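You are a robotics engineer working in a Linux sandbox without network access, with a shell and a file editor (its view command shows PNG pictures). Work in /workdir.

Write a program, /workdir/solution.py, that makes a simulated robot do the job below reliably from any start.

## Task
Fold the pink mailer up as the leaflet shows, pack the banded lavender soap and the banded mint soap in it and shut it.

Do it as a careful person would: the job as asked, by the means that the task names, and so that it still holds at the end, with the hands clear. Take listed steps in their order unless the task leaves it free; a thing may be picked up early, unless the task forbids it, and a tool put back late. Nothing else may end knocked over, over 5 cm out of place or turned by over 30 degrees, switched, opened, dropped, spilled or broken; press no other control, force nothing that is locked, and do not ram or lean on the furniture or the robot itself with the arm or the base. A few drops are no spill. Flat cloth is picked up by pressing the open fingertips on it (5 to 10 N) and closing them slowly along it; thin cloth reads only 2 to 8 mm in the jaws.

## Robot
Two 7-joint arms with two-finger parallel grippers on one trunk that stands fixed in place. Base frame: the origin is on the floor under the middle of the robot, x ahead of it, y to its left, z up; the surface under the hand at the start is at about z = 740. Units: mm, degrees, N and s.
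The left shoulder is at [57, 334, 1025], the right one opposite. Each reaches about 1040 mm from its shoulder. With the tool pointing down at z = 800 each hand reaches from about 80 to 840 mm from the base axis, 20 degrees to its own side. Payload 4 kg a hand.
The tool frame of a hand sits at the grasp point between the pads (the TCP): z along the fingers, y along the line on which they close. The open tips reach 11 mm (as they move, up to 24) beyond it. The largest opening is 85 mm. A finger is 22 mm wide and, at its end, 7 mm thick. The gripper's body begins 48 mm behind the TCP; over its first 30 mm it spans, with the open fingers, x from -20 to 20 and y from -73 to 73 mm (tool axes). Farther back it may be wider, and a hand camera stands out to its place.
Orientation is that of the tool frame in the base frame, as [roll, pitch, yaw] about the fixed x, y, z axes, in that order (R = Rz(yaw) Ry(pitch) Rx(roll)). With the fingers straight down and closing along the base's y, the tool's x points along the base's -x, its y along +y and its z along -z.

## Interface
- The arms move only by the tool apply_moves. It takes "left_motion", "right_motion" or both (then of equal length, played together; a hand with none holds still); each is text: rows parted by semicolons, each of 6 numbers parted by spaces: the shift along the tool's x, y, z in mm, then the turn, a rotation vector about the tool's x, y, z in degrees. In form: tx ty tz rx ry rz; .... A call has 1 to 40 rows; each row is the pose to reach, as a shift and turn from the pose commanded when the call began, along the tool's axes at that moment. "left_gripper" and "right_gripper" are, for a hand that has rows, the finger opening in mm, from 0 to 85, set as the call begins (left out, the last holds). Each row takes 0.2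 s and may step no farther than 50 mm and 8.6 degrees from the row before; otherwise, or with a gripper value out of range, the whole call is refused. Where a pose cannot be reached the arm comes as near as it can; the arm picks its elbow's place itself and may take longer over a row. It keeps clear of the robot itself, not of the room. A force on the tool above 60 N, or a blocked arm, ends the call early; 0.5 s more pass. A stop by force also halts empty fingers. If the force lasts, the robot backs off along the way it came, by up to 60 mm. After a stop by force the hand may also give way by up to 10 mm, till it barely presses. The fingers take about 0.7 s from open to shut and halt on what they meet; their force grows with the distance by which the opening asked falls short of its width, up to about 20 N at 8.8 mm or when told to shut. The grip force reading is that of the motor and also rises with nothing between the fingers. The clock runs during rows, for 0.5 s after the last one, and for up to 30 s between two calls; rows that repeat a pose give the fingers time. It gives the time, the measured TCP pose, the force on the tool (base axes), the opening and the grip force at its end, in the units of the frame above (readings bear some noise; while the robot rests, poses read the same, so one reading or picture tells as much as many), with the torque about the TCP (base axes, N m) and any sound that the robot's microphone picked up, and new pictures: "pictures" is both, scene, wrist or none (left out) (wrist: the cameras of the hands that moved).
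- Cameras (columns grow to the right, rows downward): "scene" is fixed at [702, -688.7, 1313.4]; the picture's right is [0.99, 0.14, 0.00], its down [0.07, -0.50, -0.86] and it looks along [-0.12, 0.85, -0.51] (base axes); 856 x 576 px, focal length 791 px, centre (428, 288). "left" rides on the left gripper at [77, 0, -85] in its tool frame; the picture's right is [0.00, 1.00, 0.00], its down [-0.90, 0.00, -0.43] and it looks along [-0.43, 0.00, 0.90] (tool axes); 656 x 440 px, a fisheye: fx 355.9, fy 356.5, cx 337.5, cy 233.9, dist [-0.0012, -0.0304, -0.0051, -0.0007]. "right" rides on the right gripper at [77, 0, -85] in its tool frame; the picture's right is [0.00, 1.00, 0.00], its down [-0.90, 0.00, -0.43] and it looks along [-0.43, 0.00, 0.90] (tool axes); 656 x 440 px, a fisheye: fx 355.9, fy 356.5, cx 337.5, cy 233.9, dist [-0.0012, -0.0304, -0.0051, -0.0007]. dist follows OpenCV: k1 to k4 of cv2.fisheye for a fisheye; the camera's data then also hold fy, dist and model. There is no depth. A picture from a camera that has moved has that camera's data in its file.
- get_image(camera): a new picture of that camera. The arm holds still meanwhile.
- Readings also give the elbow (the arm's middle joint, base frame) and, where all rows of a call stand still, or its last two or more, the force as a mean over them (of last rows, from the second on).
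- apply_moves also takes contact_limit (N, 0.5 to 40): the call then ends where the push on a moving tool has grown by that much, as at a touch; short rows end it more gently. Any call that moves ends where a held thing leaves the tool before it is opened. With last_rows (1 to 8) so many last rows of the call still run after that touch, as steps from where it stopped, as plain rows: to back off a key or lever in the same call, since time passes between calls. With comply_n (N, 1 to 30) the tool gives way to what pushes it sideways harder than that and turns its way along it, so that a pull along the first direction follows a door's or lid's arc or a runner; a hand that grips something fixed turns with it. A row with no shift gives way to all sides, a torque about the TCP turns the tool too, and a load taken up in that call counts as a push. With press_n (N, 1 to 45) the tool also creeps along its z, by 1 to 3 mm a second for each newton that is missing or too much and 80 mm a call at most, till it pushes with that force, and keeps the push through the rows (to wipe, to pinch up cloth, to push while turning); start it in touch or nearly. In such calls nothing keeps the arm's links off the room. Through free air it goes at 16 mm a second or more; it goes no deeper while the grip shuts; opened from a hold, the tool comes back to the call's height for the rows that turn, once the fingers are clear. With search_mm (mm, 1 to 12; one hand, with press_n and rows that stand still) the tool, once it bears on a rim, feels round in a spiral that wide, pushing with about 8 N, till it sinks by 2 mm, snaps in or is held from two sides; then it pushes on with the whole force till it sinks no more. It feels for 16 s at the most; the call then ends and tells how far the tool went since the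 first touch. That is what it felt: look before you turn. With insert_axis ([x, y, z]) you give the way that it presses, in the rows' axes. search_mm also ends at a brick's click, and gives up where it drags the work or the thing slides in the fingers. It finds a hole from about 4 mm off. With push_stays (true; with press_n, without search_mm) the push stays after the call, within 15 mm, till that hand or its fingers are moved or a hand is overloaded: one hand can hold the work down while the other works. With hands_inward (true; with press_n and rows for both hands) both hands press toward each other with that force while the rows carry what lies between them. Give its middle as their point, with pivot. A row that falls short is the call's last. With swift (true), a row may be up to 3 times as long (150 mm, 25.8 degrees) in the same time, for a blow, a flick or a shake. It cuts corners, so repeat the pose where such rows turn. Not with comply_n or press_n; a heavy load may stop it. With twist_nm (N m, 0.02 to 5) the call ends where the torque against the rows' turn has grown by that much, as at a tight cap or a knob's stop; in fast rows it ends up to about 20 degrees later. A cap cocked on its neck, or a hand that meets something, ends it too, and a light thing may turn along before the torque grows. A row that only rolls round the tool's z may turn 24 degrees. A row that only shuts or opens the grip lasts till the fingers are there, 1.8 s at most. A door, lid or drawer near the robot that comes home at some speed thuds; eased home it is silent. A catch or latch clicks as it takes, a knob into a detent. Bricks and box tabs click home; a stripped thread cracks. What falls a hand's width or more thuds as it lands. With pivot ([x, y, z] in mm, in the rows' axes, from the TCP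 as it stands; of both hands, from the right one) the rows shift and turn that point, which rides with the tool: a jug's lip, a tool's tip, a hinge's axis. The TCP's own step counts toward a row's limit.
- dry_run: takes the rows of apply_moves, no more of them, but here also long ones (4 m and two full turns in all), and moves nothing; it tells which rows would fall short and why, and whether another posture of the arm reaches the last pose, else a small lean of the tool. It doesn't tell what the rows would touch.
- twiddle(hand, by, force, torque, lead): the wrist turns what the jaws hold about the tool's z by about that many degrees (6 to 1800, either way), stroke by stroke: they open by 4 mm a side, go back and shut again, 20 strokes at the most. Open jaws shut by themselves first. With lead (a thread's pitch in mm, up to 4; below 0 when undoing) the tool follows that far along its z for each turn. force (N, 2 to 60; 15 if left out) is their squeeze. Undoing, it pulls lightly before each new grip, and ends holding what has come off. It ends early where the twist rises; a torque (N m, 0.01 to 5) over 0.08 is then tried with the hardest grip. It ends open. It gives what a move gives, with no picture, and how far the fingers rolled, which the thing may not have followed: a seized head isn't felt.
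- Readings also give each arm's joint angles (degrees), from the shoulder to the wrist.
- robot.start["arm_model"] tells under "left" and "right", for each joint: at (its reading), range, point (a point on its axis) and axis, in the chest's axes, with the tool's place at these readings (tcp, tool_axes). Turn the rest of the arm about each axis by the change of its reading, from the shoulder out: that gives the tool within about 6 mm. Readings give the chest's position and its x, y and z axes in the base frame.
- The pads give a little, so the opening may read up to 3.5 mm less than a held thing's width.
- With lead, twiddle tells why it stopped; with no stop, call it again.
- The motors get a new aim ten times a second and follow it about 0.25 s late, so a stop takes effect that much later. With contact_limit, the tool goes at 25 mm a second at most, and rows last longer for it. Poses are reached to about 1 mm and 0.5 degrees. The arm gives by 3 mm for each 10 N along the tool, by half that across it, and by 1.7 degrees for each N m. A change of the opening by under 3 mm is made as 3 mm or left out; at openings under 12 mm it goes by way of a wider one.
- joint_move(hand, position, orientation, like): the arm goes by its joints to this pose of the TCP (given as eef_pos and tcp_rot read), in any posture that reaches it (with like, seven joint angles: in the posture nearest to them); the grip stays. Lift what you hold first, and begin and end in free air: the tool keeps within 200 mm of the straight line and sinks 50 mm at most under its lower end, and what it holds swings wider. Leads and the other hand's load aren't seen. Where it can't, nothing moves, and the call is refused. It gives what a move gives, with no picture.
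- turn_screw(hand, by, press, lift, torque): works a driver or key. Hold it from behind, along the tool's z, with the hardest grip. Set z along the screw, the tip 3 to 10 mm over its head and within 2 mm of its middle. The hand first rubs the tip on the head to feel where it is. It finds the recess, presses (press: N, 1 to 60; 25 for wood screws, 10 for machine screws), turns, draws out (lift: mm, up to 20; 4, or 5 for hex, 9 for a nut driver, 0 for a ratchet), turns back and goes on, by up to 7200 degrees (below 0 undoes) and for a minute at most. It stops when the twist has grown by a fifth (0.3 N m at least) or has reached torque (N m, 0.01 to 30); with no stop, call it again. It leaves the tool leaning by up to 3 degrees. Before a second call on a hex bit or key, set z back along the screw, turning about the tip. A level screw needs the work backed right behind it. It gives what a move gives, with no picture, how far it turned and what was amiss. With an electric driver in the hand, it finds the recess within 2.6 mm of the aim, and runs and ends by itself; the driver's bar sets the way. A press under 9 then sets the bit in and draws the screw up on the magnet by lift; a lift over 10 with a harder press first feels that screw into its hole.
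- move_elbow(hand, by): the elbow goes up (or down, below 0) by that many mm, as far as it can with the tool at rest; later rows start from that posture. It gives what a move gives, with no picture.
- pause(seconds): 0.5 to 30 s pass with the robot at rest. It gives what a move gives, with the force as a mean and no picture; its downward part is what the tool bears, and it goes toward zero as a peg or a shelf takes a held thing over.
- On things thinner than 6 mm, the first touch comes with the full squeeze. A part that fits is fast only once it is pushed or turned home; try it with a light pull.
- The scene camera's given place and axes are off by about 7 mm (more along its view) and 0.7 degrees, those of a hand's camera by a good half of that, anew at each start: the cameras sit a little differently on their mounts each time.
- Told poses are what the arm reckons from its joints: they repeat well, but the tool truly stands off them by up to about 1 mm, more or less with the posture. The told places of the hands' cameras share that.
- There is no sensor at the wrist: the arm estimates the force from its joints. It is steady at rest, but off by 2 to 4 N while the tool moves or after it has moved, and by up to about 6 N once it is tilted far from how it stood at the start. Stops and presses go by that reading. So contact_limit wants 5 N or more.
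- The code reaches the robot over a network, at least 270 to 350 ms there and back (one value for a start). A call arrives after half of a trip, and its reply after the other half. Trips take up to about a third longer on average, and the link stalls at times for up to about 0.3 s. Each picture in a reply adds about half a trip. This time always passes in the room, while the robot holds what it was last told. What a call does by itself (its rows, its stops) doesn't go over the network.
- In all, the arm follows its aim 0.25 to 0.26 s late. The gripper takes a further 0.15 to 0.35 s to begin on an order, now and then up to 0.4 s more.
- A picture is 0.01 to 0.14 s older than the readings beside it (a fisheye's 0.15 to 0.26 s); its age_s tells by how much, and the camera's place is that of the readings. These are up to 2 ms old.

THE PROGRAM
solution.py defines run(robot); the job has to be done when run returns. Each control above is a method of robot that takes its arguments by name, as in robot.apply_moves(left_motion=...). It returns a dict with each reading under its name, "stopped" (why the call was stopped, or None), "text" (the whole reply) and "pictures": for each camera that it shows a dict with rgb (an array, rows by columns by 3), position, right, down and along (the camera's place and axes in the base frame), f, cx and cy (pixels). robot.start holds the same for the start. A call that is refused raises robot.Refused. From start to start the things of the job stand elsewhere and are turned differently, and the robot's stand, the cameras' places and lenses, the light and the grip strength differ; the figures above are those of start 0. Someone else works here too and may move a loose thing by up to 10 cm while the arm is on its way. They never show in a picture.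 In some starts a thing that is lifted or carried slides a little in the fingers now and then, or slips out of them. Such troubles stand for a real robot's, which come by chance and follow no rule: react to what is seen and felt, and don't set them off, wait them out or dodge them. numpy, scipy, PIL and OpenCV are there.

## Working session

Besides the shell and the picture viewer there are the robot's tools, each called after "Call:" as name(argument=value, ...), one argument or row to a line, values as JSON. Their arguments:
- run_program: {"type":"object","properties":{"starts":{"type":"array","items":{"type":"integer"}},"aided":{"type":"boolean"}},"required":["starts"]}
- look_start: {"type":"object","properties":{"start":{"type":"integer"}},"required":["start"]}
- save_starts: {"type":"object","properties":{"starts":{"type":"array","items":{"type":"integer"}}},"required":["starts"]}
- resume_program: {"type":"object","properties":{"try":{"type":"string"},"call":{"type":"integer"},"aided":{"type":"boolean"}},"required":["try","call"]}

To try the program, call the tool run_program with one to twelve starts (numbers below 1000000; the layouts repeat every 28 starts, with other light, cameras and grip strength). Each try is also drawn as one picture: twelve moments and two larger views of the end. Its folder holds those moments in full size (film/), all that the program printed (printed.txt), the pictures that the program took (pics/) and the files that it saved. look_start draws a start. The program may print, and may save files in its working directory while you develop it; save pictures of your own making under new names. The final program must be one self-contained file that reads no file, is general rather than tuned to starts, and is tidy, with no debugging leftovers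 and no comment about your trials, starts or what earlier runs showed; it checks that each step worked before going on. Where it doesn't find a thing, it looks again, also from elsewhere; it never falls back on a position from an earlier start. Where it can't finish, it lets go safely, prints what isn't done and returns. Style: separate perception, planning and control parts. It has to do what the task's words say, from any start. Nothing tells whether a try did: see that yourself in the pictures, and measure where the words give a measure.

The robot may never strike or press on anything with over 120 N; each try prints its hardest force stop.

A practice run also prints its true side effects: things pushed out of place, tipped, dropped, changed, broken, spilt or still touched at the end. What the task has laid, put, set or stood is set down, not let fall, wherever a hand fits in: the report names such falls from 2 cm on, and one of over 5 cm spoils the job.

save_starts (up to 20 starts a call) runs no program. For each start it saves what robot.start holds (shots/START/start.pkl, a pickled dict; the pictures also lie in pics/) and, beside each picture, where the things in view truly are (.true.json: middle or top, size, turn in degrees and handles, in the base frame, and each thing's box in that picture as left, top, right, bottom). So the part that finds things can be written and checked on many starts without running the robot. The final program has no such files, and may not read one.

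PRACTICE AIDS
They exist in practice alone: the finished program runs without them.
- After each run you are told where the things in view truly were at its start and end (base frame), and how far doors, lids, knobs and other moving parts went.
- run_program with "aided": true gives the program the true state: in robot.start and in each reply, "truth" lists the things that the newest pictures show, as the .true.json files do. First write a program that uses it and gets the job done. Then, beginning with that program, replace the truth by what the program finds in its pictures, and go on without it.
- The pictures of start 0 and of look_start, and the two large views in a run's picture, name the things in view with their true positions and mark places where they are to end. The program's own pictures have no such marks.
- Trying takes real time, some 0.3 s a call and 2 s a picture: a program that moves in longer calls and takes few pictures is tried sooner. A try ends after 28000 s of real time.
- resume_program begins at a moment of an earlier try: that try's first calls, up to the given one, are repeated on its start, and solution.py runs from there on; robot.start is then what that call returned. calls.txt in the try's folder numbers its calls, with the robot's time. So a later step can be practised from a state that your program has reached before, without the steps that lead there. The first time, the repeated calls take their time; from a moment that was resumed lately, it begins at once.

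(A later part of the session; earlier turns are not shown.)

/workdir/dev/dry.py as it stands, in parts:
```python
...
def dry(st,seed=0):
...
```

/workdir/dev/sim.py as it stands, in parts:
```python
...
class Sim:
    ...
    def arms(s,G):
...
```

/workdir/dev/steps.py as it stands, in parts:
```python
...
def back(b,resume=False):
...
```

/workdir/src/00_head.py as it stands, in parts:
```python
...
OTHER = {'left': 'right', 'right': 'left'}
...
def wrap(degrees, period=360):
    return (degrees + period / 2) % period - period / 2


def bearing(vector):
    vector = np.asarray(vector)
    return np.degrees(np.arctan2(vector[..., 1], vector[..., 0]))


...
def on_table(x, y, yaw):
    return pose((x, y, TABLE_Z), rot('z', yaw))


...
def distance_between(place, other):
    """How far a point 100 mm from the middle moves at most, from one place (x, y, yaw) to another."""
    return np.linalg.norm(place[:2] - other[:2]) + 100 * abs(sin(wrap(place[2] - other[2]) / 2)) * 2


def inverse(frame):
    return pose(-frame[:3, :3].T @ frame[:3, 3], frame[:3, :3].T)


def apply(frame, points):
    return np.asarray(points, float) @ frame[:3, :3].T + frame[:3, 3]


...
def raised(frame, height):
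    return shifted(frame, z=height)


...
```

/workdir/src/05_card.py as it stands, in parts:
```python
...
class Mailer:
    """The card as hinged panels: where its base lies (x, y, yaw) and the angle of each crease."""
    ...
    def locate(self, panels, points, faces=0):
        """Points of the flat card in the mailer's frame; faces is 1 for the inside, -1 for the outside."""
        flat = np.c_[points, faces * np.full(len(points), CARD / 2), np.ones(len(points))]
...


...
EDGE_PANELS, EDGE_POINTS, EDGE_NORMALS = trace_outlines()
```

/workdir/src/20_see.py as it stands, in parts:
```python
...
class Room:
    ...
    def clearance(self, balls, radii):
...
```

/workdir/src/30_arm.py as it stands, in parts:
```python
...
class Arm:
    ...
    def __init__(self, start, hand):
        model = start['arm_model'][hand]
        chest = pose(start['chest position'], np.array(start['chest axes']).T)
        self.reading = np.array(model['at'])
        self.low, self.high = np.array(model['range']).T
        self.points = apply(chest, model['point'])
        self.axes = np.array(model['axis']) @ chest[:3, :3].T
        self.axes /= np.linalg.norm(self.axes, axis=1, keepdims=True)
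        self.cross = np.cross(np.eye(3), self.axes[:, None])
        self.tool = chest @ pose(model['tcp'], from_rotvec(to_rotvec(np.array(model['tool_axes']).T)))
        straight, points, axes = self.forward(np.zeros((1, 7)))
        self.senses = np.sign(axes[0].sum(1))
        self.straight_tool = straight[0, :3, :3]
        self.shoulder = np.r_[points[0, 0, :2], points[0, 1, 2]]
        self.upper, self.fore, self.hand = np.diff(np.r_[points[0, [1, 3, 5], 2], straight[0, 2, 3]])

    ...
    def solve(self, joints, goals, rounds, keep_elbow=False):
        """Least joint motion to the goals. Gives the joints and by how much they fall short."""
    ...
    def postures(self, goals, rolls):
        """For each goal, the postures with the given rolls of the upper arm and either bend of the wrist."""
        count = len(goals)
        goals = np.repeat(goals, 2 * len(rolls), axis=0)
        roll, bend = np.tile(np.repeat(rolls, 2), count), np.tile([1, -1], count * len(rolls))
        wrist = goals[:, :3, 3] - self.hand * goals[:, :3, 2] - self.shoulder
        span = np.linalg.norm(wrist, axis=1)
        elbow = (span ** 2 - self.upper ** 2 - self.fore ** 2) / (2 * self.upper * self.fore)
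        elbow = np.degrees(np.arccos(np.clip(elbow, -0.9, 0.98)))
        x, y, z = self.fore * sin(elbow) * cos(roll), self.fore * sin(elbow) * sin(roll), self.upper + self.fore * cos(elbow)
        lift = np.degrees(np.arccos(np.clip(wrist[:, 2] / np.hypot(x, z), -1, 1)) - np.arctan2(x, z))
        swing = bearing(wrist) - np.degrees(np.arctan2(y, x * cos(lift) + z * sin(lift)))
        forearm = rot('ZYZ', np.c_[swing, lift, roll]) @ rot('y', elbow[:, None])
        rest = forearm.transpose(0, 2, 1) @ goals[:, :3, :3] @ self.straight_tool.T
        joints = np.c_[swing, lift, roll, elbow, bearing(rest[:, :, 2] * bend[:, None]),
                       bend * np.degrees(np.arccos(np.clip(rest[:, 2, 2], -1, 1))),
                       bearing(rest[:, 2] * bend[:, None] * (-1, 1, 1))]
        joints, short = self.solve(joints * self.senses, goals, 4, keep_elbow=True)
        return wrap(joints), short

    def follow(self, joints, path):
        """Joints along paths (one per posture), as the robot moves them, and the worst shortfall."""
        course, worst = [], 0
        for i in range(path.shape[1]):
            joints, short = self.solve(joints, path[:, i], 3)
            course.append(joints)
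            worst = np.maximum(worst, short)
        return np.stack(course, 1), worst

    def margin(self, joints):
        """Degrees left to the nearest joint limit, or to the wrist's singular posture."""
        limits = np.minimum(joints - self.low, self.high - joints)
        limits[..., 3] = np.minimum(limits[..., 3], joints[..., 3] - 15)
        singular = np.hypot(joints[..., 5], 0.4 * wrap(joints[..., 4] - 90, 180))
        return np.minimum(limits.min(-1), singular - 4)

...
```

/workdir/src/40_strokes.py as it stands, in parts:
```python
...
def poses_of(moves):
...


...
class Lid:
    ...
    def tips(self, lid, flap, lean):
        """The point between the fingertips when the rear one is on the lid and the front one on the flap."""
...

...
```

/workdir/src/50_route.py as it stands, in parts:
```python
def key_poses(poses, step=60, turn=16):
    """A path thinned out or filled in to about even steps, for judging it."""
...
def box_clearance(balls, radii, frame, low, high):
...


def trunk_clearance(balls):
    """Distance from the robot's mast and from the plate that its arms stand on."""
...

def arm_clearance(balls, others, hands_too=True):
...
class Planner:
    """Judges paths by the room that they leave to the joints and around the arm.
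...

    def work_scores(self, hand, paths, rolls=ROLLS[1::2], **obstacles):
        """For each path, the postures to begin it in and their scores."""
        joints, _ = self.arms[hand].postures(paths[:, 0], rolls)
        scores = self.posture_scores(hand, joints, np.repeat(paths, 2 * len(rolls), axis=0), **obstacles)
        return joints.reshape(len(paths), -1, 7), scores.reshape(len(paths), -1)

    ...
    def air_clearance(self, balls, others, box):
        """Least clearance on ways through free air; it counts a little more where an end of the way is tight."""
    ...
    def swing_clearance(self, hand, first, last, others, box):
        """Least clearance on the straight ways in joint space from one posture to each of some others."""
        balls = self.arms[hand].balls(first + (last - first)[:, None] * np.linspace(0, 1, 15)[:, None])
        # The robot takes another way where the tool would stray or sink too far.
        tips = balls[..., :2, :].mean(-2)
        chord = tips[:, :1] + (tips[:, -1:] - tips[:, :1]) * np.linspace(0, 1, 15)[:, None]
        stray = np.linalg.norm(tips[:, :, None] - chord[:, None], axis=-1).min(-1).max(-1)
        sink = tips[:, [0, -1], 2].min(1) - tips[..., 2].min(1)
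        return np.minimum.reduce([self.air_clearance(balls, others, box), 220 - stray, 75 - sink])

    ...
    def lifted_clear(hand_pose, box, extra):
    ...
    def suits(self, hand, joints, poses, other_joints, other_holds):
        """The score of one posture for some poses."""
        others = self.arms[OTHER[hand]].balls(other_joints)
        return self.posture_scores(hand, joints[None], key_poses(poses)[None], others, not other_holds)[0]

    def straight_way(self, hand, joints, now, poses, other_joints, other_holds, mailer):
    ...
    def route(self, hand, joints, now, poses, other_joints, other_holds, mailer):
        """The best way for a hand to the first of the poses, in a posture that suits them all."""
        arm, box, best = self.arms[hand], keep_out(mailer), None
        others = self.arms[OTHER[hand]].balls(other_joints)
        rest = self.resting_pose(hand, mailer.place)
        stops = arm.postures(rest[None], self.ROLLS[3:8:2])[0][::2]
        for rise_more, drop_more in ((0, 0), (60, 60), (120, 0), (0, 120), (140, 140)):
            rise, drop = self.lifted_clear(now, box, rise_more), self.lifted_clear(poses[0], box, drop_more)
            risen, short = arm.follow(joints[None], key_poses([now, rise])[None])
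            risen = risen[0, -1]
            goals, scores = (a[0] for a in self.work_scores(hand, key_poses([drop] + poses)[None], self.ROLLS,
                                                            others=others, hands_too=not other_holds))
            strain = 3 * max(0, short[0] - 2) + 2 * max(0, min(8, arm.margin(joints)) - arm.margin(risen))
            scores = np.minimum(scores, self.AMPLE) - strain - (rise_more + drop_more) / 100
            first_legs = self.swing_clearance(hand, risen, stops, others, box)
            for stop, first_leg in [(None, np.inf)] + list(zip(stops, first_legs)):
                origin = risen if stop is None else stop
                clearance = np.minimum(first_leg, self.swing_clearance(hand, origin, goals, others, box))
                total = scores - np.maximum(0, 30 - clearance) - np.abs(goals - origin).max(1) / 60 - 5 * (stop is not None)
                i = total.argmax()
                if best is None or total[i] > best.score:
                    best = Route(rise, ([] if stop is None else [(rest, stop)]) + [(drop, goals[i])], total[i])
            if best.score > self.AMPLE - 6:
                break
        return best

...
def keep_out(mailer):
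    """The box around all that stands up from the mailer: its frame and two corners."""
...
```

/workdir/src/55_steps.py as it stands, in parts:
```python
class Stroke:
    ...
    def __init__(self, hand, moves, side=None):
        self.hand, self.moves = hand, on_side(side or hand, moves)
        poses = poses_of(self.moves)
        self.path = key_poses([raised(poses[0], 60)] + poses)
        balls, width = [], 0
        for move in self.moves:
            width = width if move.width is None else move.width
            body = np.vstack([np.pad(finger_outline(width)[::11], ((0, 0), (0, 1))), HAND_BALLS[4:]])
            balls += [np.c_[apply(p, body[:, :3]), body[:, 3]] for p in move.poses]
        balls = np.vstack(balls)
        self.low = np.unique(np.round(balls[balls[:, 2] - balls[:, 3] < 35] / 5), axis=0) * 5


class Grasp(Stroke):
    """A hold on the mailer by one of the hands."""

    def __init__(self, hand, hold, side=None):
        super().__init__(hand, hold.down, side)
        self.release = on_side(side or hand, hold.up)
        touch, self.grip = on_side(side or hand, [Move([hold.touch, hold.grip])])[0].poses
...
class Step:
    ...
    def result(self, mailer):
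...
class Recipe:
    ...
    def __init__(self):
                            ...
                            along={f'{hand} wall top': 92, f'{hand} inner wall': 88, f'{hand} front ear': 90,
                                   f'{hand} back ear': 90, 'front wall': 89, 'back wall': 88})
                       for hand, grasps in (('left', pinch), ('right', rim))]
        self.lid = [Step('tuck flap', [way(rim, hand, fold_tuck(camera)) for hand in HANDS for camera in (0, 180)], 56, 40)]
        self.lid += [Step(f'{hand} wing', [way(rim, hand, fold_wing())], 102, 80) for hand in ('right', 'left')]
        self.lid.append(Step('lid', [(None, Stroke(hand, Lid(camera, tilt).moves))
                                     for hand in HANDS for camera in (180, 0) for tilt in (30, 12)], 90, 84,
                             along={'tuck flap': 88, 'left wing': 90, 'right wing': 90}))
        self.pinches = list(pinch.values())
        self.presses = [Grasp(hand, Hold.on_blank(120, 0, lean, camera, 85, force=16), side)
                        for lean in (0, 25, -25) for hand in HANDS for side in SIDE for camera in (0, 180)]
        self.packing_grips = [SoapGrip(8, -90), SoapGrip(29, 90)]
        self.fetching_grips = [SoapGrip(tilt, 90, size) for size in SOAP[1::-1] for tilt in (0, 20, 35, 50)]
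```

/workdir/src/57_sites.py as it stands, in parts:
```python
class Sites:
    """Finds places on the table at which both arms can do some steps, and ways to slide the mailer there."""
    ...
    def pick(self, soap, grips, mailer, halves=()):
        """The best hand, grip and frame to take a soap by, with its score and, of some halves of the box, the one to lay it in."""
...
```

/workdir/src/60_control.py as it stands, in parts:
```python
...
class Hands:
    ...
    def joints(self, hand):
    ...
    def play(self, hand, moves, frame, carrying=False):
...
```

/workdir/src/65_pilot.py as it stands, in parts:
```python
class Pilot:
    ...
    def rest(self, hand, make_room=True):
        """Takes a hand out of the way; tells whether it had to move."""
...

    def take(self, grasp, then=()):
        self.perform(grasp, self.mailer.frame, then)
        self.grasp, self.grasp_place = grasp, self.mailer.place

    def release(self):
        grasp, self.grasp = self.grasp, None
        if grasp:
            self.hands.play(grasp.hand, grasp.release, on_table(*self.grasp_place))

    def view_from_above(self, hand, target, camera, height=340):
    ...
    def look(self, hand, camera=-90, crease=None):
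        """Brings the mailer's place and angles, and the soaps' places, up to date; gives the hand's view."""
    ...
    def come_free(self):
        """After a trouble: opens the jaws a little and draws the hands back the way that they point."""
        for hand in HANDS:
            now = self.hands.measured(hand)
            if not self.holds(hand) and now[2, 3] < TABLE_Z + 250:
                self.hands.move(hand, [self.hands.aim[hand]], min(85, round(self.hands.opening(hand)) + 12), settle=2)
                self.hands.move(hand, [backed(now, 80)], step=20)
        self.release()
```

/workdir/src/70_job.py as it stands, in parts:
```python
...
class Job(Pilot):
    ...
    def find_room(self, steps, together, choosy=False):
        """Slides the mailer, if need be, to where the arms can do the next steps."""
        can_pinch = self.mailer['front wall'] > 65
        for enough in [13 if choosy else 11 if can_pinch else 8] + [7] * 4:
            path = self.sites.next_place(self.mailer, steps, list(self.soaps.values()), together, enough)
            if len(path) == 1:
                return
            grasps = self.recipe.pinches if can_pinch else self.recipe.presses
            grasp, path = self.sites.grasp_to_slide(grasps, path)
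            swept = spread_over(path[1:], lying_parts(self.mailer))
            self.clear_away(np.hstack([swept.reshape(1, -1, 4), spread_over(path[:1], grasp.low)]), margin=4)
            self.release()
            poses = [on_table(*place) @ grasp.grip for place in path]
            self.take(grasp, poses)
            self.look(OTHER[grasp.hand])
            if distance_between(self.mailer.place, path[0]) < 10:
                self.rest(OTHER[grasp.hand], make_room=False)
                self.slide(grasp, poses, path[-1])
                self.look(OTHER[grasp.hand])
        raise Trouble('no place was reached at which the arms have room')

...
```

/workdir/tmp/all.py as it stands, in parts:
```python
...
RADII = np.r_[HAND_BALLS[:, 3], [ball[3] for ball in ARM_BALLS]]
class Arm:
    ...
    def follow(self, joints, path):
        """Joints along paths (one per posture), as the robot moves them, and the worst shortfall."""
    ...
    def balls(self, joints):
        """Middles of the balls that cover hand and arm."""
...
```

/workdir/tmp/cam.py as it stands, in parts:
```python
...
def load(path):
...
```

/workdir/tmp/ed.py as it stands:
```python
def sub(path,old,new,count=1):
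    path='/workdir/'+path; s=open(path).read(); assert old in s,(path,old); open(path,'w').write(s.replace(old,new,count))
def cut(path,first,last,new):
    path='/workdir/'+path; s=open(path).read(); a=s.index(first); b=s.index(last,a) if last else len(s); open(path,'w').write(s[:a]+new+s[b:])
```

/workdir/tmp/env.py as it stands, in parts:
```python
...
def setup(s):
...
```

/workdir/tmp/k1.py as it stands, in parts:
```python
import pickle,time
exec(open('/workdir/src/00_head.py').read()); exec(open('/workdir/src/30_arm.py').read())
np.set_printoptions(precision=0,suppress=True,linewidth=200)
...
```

```bash
cd /workdir && cat > tmp/e.py <<'EOF'
exec(open('/workdir/tmp/ed.py').read())
sub('src/30_arm.py','''        """For each goal, the postures with the given rolls of the upper arm and either bend of the wrist."""
        count = len(goals)
        goals = np.repeat(goals, 2 * len(rolls), axis=0)
        roll, bend = np.tile(np.repeat(rolls, 2), count), np.tile([1, -1], count * len(rolls))
''','''        """For each goal, the postures with the given rolls of the upper arm; the wrist is never turned over."""
        goals, roll = np.repeat(goals, len(rolls), axis=0), np.tile(rolls, len(goals))
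''')
cut('src/30_arm.py','        joints = np.c_[swing, lift','    def follow','''        joints = np.c_[swing, lift, roll, elbow, bearing(rest[:, :, 2]), np.degrees(np.arccos(np.clip(rest[:, 2, 2], -1, 1))),
                       bearing(rest[:, 2] * (-1, 1, 1))]
        return wrap(self.solve(joints * self.senses, goals, 4, keep_elbow=True)[0])

''')
sub('src/50_route.py','joints, _ = self.arms[hand].postures(','joints = self.arms[hand].postures(')
sub('src/50_route.py','np.repeat(paths, 2 * len(rolls), axis=0)','np.repeat(paths, len(rolls), axis=0)')
sub('src/50_route.py','self.ROLLS[3:8:2])[0][::2]','self.ROLLS[3:8:2])')
sub('src/50_route.py','rolls=ROLLS[1::2]','rolls=ROLLS')
sub('src/50_route.py','''poses)[None], self.ROLLS,
''','''poses)[None],
''')
sub('src/50_route.py','def work_scores(self, hand, paths, rolls=ROLLS, **obstacles):','def work_scores(self, hand, paths, **obstacles):')
sub('src/50_route.py','.postures(paths[:, 0], rolls)','.postures(paths[:, 0], self.ROLLS)')
sub('src/50_route.py','np.repeat(paths, len(rolls), axis=0)','np.repeat(paths, len(self.ROLLS), axis=0)')
sub('src/55_steps.py','''        poses = poses_of(self.moves)
        self.path = key_poses([raised(poses[0], 60)] + poses)
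''','''        self.approach(Mailer((0, 0, 0)))
''')
sub('src/55_steps.py','''axis=0) * 5

''','''axis=0) * 5

    def approach(self, mailer):
        """Sets the path to judge by: it begins where the hand comes down past what stands up from the mailer."""
        poses = poses_of(self.moves)
        drop = Planner.lifted_clear(mailer.frame @ poses[0], keep_out(mailer), 0)
        self.path = key_poses([inverse(mailer.frame) @ drop] + poses)

''')
sub('src/55_steps.py','''        self.pinches = list''','''        mailer = Mailer((0, 0, 0))
        for step in self.walls + self.lid:
            for stroke in [stroke for way in step.ways for stroke in way if stroke]:
                stroke.approach(mailer)
            mailer = step.result(mailer)
        self.pinches = list''')
sub('src/65_pilot.py','''    def take(self, grasp, then=()):
''','''    def take(self, grasp, then=()):
        if self.release() == OTHER[grasp.hand]:
            self.rest(OTHER[grasp.hand])
''')
sub('src/65_pilot.py','''        grasp, self.grasp = self.grasp, None
        if grasp:
            self.hands.play(grasp.hand, grasp.release, on_table(*self.grasp_place))
''','''        """Lets go of the mailer; gives the hand that held it."""
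        grasp, self.grasp = self.grasp, None
        if grasp:
            self.hands.play(grasp.hand, grasp.release, on_table(*self.grasp_place))
        return grasp and grasp.hand
''')
sub('src/70_job.py','''                self.release()
                if grasp:
                    self.take(grasp)
                self.look(stroke.hand)
            if distance_between(self.mailer.place, place) <= 4:''','''                self.take(grasp) if grasp else self.release()
                self.look(stroke.hand)
            if distance_between(self.mailer.place, place) <= (4 if grasp else 15):''')
sub('src/70_job.py','''            self.release()
            poses = [on_table''','''            poses = [on_table''')
EOF
python tmp/e.py; cat > dev/all.sh <<'EOF'
cd /workdir; A="${@:-$(seq 0 27)}"; echo $A | tr ' ' '\n' | xargs -P 2 -n 1 python dev/dry.py 2>&1 | sort -k2 -n | cut -c1-600
EOF
time bash dev/all.sh
```

```text
== 0 [562.  -2. -56.] sim 932 cpu 21 jm [33, 268]: slidel [562 -3 -53]>[520 -30 -100] slidel [523 -28 -102]>[520 -30 -90] pick l l t8 s50 sc14 w85 pick m l t35 s50 sc14 w85 pick m l t8 s50 sc14 w85 ok
== 1 [ 580. -163.  -43.] sim 972 cpu 23 jm [29, 228]: slider [577 -156 -40]>[460 -60 -90] slidel [461 -60 -88]>[520 -120 -80] rtl-2(r10 sw20) pick l l t8 s50 sc14 w85 pick m r t50 s50 sc14 w85 pick m r t8 s50 sc14 w85 ok
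== 2 [403. -71. -89.] sim 946 cpu 22 jm [30, 238]: slider [398 -67 -86]>[380 -0 -70] pick l l t0 s50 sc14 w85 slider [379  2 -69]>[400 240 -100] rtr3(sw17) slider [398 240 -100]>[480 210 -100] pick l l t8 s50 sc10 w85 pick m r t8 s50 sc14 w85 ok
== 3 [563.  -6. -39.] sim 193 cpu 7 jm [2, 11]: pick l l t0 s50 sc14 w85 pick l l t0 s50 sc14 w85 pick l l t0 s50 sc14 w85 pick l l t0 s50 sc14 w85 Trouble in folding the back wall: there is no free spot for the lavender soap / Trouble in folding the back wall: there is no free spot for the lavender soap / Trouble in folding the back wall: there is no free spot for the lavender soap / Trouble in folding the back wall: there is no free spot for the lavender soap / Not done: folding the back wall, folding the right back ear, folding the right front ear, folding the left back ear, folding the lef
== 4 [551. -48. -70.] sim 963 cpu 20 jm [32, 252]: slidel [554 -49 -65]>[480 -30 -90] pick m r t20 s50 sc14 w85 slidel [480 -28 -95]>[540 -90 -80] !177l:j6=5 !178l:j6=5 rtl2() !220r:j6=6 !221r:j6=6 pick l l t8 s50 sc14 w85 pick m r t8 s50 sc14 w85 ok
== 5 [555. -54. -60.] sim 926 cpu 13 jm [30, 245]: slidel [551 -52 -60]>[500 -90 -90] !80r:j6=6 !81r:j6=6 slidel [500 -88 -91]>[540 -90 -90] pick l l t8 s50 sc14 w85 pick m r t29 s50 sc14 w85 ok
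== 6 [576. -27. -58.] sim 999 cpu 13 jm [34, 274]: slidel [578 -18 -62]>[480 -0 -90] slidel [481  4 -94]>[520 -0 -90] pick l l t8 s50 sc14 w85 pick m r t35 s78 sc14 w85 pick m r t8 s50 sc14 w85 ok
== 7 [594. -66. -63.] sim 965 cpu 14 jm [29, 230]: pick l l t0 s50 sc14 w85 slidel [594 -62 -67]>[480  0 -90] slidel [479  2 -90]>[520 -0 -90] pick l l t8 s50 sc14 w85 pick m r t29 s50 sc14 w85 ok
== 8 [434. -78. -86.] sim 907 cpu 12 jm [23, 161]: pick l l t0 s50 sc14 w85 slidel [427 -85 -87]>[520 -0 -90] pick l l t8 s50 sc14 w85 pick m r t8 s50 sc14 w85 ok
== 9 [ 356. -109.  -92.] sim 1067 cpu 20 jm [40, 313]: slidel [356 -108 -92]>[380 -90 -40] rtl-27(t6 a-1 sw4) rtl3(sw20) slidel [380 -87 -46]>[340 -60 -80] pick l l t0 s50 sc14 w85 slidel [339 -64 -77]>[500 180 -100] !144r:mg=-3 !short8 rtr5(up-3) pick l l t8 s50 sc14 w85 pick m r t8 s50 sc14 w85 Trouble in folding the front wall: the left arm has no free way / ok
== 10 [517.   7. -70.] sim 933 cpu 21 jm [29, 246]: slidel [517  6 -72]>[460  0 -90] slidel [460  0 -94]>[520 -60 -80] rtl3(r10 sw26) pick l l t8 s50 sc14 w85 pick m r t29 s50 sc14 w85 ok
== 11 [507. -96. -48.] sim 1111 cpu 21 jm [45, 364]: pick l l t0 s50 sc14 w85 slider [509 -90 -46]>[500 -90 -90] rtr5(j10) !92r:j6=6 !93r:j6=6 slidel [499 -87 -89]>[500 -120 -70] rtl4(j9) !162l:mg=1 slidel [500 -120 -70]>[520 -120 -80] pick l l t8 s50 sc14 w85 pick m r t20 s78 sc14 w85 pick m r t8 s50 sc14 w85 ok
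== 12 [ 617. -166.  -61.] sim 986 cpu 13 jm [41, 307]: slidel [618 -160 -62]>[500 -120 -90] slidel [497 -122 -92]>[520 -120 -80] pick l l t8 s50 sc14 w85 pick m r t50 s78 sc14 w85 pick m r t8 s50 sc14 w85 ok
== 13 [579.  47. -24.] sim 945 cpu 13 jm [20, 148]: pick l l t0 s50 sc14 w85 slidel [583 44 -20]>[480  90 -100] slidel [485  91 -103]>[540 30 -90] pick l l t8 s50 sc14 w85 pick m r t50 s50 sc10 w85 pick m r t8 s50 sc14 w85 ok
== 14 [573.  11. -28.] sim 1028 cpu 20 jm [23, 199]: pick l l t0 s50 sc14 w85 slidel [568 12 -29]>[440 90 -60] slider [440 91 -57]>[480 30 -90] slidel [478 35 -93]>[540  0 -80] rtl6(r11) pick l l t8 s50 sc14 w85 pick m l t50 s50 sc14 w85 pick m l t8 s50 sc14 w85 rtl3(sw19 x2) ok
== 15 [567.   9. -48.] sim 198 cpu 7 jm [2, 13]: pick l l t0 s50 sc14 w85 pick l l t0 s50 sc14 w85 pick l l t0 s50 sc14 w85 pick l l t0 s50 sc14 w85 Trouble in folding the back wall: there is no free spot for the lavender soap / Trouble in folding the back wall: there is no free spot for the lavender soap / Trouble in folding the back wall: there is no free spot for the lavender soap / Trouble in folding the back wall: there is no free spot for the lavender soap / Not done: folding the back wall, folding the right back ear, folding the right front ear, folding the left back ear, folding the le
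== 16 [ 621. -134.  -40.] sim 1058 cpu 25 jm [37, 289]: pick l l t0 s50 sc14 w85 rtl5(r10) slidel [625 -128 -37]>[460 -60 -90] slidel [460 -60 -97]>[500 -90 -80] rtl-47(sw26 up-49 x2) slidel [500 -88 -78]>[540 -90 -80] pick l l t8 s50 sc14 w85 pick m r t35 s78 sc14 w85 pick m r t8 s50 sc14 w85 Trouble in folding the left back ear: the left arm has no free way / ok
== 17 [593. -38. -40.] sim 1066 cpu 25 jm [28, 213]: pick l l t0 s50 sc14 w85 slidel [595 -37 -42]>[480 -0 -90] slidel [474 -3 -86]>[520 -30 -80] slidel [520 -30 -80]>[540 -30 -80] pick l l t8 s50 sc14 w85 pick m r t29 s50 sc14 w85 ok
== 18 [564.  -1. -49.] sim 1008 cpu 22 jm [28, 197]: pick l l t0 s50 sc14 w85 slidel [567  1 -44]>[480  0 -90] slidel [486 -1 -79]>[520 -30 -80] rtl-0(r9 sw25) slidel [520 -30 -80]>[540 -30 -80] pick l l t8 s50 sc14 w85 pick m r t29 s50 sc9 w85 ok
== 19 [ 456. -588.  -44.] sim 1012 cpu 24 jm [38, 309]: pick l r t0 s50 sc14 w85 slider [455 -587 -44]>[400 -300 -70] !61l:mg=-1 rtl-3(j-1) !62l:mg=3 !63l:mg=-6 slider [399 -298 -71]>[440 -300 -80] !115r:j6=5 rtr2(j5) !162l:mg=1 rtl6( x2) pick l r t8 s50 sc14 w85 pick m r t20 s50 sc14 w85 pick m r t8 s50 sc14 w85 !326r:j6=3 !326r:mg=3 rtr0(j3) rtl-95(sw-84) slidel [442 -303 -72]>[440 -330 -70] rtl-108(sw-97) !378l:mg=2 Trouble in folding the left wing: the left arm has no free way / Trouble in folding the left wing: the left arm has no free way / ok
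== 20 [365. -92. -62.] sim 1023 cpu 16 jm [34, 279]: pick l l t0 s50 sc14 w85 slidel [366 -92 -62]>[440 180 -40] slider [440 183 -37]>[340 180 -90] slider [340 178 -93]>[500 180 -100] rtl5(j10) pick l l t8 s50 sc14 w85 pick m r t8 s50 sc14 w85 ok
== 21 [560. 365.   9.] sim 346 cpu 17 jm [12, 97]: pick l l t0 s50 sc14 w85 slidel [558 363  9]>[400 330 -90] slider [404 333 -98]>[360 360 -100] rtl5(j9) !86l:j6=2 !86l:mg=2 !87l:j6=2 !87l:mg=2 rtl-1( x2) rtr-126(sw-115) rtr-113(sw-96) rtr-113(sw-96) rtr-113(sw-96) rtr-126(sw-115) rtr-126(sw-115) rtr-126(sw-115) rtr-126(sw-115) Trouble in folding the right front ear: the right arm has no free way / Trouble in folding the right front ear: the right arm has no free way / Trouble in folding the right front ear: the right arm has no free way / Trouble in folding the right front ear: the right arm
== 22 [385.  85. -85.] sim 928 cpu 14 jm [33, 253]: rtr3(sw20) slider [387 89 -92]>[460 240 -100] slidel [464 242 -95]>[480 210 -100] pick l l t8 s50 sc10 w85 pick m r t8 s50 sc14 w85 ok
== 23 [355. -14. -66.] sim 1021 cpu 16 jm [32, 258]: pick l l t0 s50 sc14 w85 rtl3(j11 sw24) slidel [356 -12 -66]>[400 210 -70] slider [396 211 -77]>[340 180 -90] slider [343 182 -89]>[500 180 -100] rtl5(j12) pick l l t8 s50 sc14 w85 pick m r t8 s50 sc14 w85 ok
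== 24 [674.  13. 103.] sim 966 cpu 21 jm [33, 269]: slider [674 11 103]>[520 -30 -100] pick l l t0 s50 sc14 w85 pick l l t8 s50 sc14 w85 pick m r t50 s50 sc14 w85 pick m r t8 s50 sc14 w85 ok
== 25 [518. -47. -66.] sim 850 cpu 5 jm [19, 165]: slidel [522 -47 -59]>[560  0 -80] rtr6(sw21) pick l l t8 s50 sc14 w85 pick m r t29 s50 sc14 w85 ok
== 26 [ 404. -387.  -91.] sim 956 cpu 12 jm [35, 319]: pick l r t0 s50 sc14 w85 slider [405 -385 -91]>[380 -270 -60] rtl3(t8 sw26) slider [381 -274 -52]>[440 -300 -80] rtr5(j8) pick l r t8 s50 sc14 w85 pick m r t8 s50 sc5 w85 !352l:trunk=-13 ok
== 27 [ 604. -128.  -16.] sim 1005 cpu 17 jm [33, 295]: slidel [603 -127 -14]>[526 -108 -65] slidel [523 -107 -69]>[560 -150 -90] pick l l t8 s50 sc14 w85 pick m r t50 s50 sc14 w85 pick m r t8 s50 sc14 w85 ok
real	4m31.341s
user	8m37.495s
sys	0m4.791s
```

```bash
cd /workdir && rm tmp/route_*; cat > tmp/d1.py <<'EOF'
exec(open('/workdir/tmp/env.py').read())
np.set_printoptions(precision=0,suppress=True,linewidth=200)
S,T,R,m,soaps=setup(int(sys.argv[1])); P=Planner(S,R)
hand,a,place,ang=pickle.load(open('/workdir/tmp/route_%s.pkl'%sys.argv[2],'rb')); m=Mailer(place,ang); joints,now,poses,oj,oh=a
A=P.arms[hand]; box=keep_out(m); o=P.arms[OTHER[hand]].balls(oj)
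print(hand,joints,now[:3,3],now[:3,2]*100,'other',oj,oh,place,'goal',poses[0][:3,3],poses[0][:3,2]*100,len(poses))
r=P.route(hand,joints,now,poses,oj,oh,m); c,sh=A.follow(joints[None],key_poses([now,r.rise])[None]); print('rise',r.rise[:3,3],c[0,-1],sh,r.score)
legs=[c[0,-1]]+[q for _,q in r.swings]
for a,b in zip(legs,legs[1:]):
    B=A.balls(np.linspace(a,b,15)); tips=B[:,:2].mean(1); print(a,'>',b,'trunk',trunk_clearance(B).min().round(),'room',R.clearance(B,RADII).min().round(),'arm',arm_clearance(B,o).min().round(),'box',box_clearance(B,RADII,*box).min().round(),'low',(B[...,2]-RADII).min().round(),'sink',(tips[[0,-1],2].min()-tips[:,2].min()).round(),'all',P.swing_clearance(hand,a,b[None],o,box))
EOF
python dev/dry.py -v 21 | tail -22 | cut -c1-250 | head -12; ls tmp/route_*; python tmp/d1.py 21 $(ls tmp/route_* | head -1 | sed 's/.*_//;s/.pkl//')
```

```text
[39 83s] front wall: G40l L46r  S46r L55r FW=86 
[55 109s] back wall: G57r L67l  slider [404. 333. -98.]>[ 360.  360. -100.] L72l  G74r L80l  S80l rtl5(j9) !86l:j6=2 !86l:mg=2 !87l:j6=2 !87l:mg=2 rtl-1( x2) L92l BW=30 
[92 215s] back wall: G94l L101r  S101r L111r BW=76 
[111 276s] right back ear: G112l L122r  S122r L131r RBE=82 
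[131 336s] right front ear: G133l rtr-126(sw-115)
Trouble in folding the right front ear: the right arm has no free way
[135 343s] right front ear: rtr-113(sw-96) L136r RFE=0 
Trouble in folding the right front ear: the right arm has no free way
[136 346s] right front ear: rtr-113(sw-96) L136r RFE=0 
Trouble in folding the right front ear: the right arm has no free way
[136 346s] right front ear: rtr-113(sw-96) L136r RFE=0 
Trouble in folding the right front ear: the right arm has no free way
tmp/route_133.pkl
tmp/route_135.pkl
tmp/route_136.pkl
right [  32.   28.  -55.   77. -149.  -64.  -96.] [ 304.  191. 1102.] [ 17.  37. -91.] other [-47.  23. -15. 124. -10.  47. -40.] False [357. 356. -94.] goal [ 428. -287. 1124.] [   0.    0. -100.] 1
rise [ 304.  191. 1102.] [  32.   28.  -55.   77. -149.  -64.  -96.] [0.] -125.91273925901768
[  32.   28.  -55.   77. -149.  -64.  -96.] > [55. 10. 60. 85. -9. 89. 11.] trunk 152.0 room 551.0 arm 160.0 box 118.0 low 1070.0 sink 0.0 all [-115.]
```

```bash
cd /workdir && cat > tmp/e.py <<'EOF'
exec(open('/workdir/tmp/ed.py').read())
cut('src/30_arm.py','        joints = np.c_[swing, lift','    def follow','''        tilt = np.degrees(np.arccos(np.clip(rest[:, 2, 2], -1, 1)))
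        bend = np.where((rest[:, :1, 2] < 0) & (tilt[:, None] < 40), -1, 1)
        joints = np.c_[swing, lift, roll, elbow, bearing(rest[:, :, 2] * bend), tilt * bend[:, 0],
                       bearing(rest[:, 2] * bend * (-1, 1, 1))]
        return wrap(self.solve(joints * self.senses, goals, 4, keep_elbow=True)[0])

''')
sub('src/30_arm.py','''rolls of the upper arm; the wrist is never turned over."""''','''rolls of the upper arm."""''')
sub('src/30_arm.py','''        self.low, self.high = np.array(model['range']).T
''','''        low, high = np.array(model['range']).T
        # The elbow is kept bent, and the wrist is never turned over: it takes a wide swing to turn it back.
        self.low = np.maximum(low, (-180, -180, -180, 15, -150, -55, -180))
        self.high = np.minimum(high, (180, 180, 180, 180, 150, 180, 180))
''')
sub('src/30_arm.py','''        limits[..., 3] = np.minimum(limits[..., 3], joints[..., 3] - 15)
''','')
sub('src/50_route.py','''        return np.minimum.reduce([self.air_clearance(balls, others, box), 220 - stray, 75 - sink])''','''        return np.minimum(self.air_clearance(balls, others, box), np.minimum(220 - stray, 75 - sink).clip(-5))''')
EOF
python tmp/e.py; cat > tmp/d2.py <<'EOF'
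exec(open('/workdir/tmp/env.py').read())
ims=[]
for s in map(int,sys.argv[1:]):
    S,T,R,m,soaps=setup(s)
    im=np.dstack([R.table*120,R.table*120,np.clip(R.heights,0,255)]).astype(np.uint8); im=cv2.resize(im,None,fx=4,fy=4,interpolation=0)
    px=lambda p:((np.asarray(p)[...,1::-1]-R.CORNER[1::-1])*.4+2).astype(np.int32)
    for p in px(apply(m.frame,m.locate(EDGE_PANELS,EDGE_POINTS))): cv2.circle(im,tuple(p),1,(255,150,255),-1)
    for p in soaps: cv2.circle(im,tuple(px(p)),14,(0,255,0),1)
    ims.append(im[::-1,::-1][100:,100:-100])
cv2.imwrite('/workdir/tmp/a.png',np.vstack(ims))
EOF
python tmp/d2.py 3 13; python dev/dry.py -v 3 | cut -c1-250 | head -5
```

```text
[0 0s] finding the things:
[0 0s] front wall: G0l L7r  S7r L16r FW=42 
[16 39s] front wall: G17l L23r  S23r L32r FW=86 
[32 64s] back wall: pick l l t0 s50 sc14 w85
Trouble in folding the back wall: there is no free spot for the lavender soap
```

View /workdir/tmp/a.png

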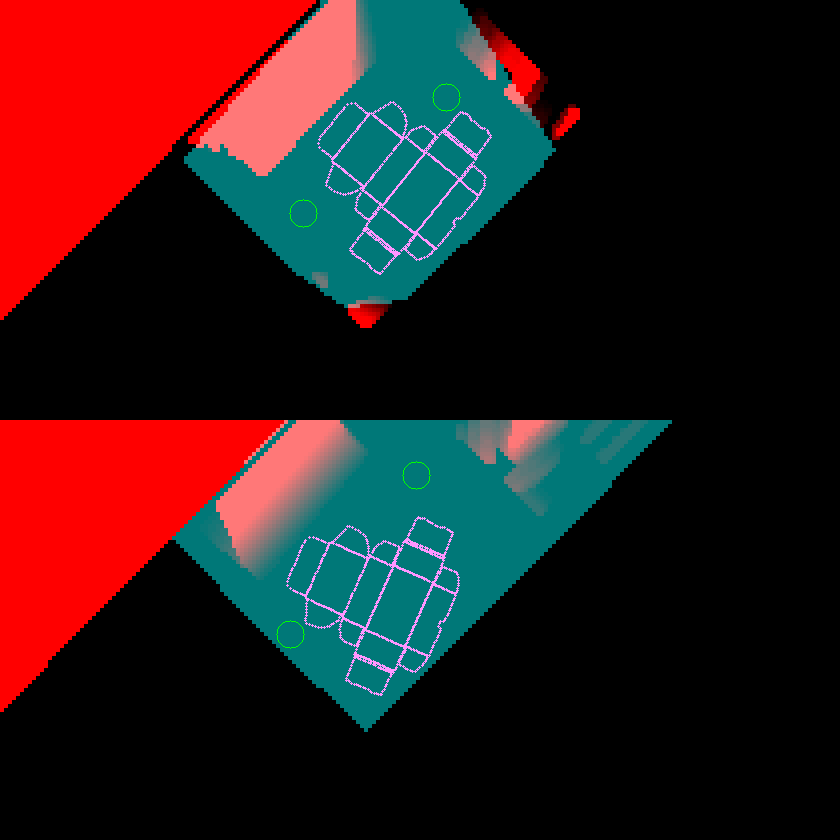

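```bash
cd /workdir && cat > tmp/d3.py <<'EOF'
import sys; st=int(sys.argv[1]); sys.argv=['x']
__name__='x'; exec(open('/workdir/dev/dry.py').read())
old=Sites.spot_aside
def spot(self,pick,soap,mailer,balls,others):
    R=self.room
    im=np.dstack([R.table*120,R.table*120,np.clip(R.heights,0,255)]).astype(np.uint8); im=cv2.resize(im,None,fx=6,fy=6,interpolation=0)
    px=lambda p:((np.asarray(p)[...,1::-1]-R.CORNER[1::-1])*.6+3).astype(np.int32)
    for b in balls[::3]: cv2.circle(im,tuple(px(b)),int(b[3]*.6)+1,(255,150,255),1)
    cv2.circle(im,tuple(px(soap)),25,(0,255,0),2); cv2.circle(im,tuple(px(self.planner.arms[pick.hand].shoulder)),414,(0,255,255),1)
    cv2.imwrite('/workdir/tmp/a.png',im[::-1,::-1][100:,300:-300]); print(self.last); sys.exit()
Sites.spot_aside=spot
np0=Sites.next_place
def nxt(self,*a): p=np0(self,*a); self.last=p[[0,len(p)//2,-1]]; return p
Sites.next_place=nxt
sys.argv=['x','-v']; dry(st)
EOF
python tmp/d3.py 3
```

```text
[0 0s] finding the things:
[0 0s] front wall: G0l L7r  S7r L16r FW=42 
[16 39s] front wall: G17l L23r  S23r L32r FW=86 
[[ 572.9  -11.   -38.4]
 [ 519.5   36.9  -69.2]
 [ 480.    90.  -100. ]]
[32 64s] back wall: pick l l t0 s50 sc14 w85
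```

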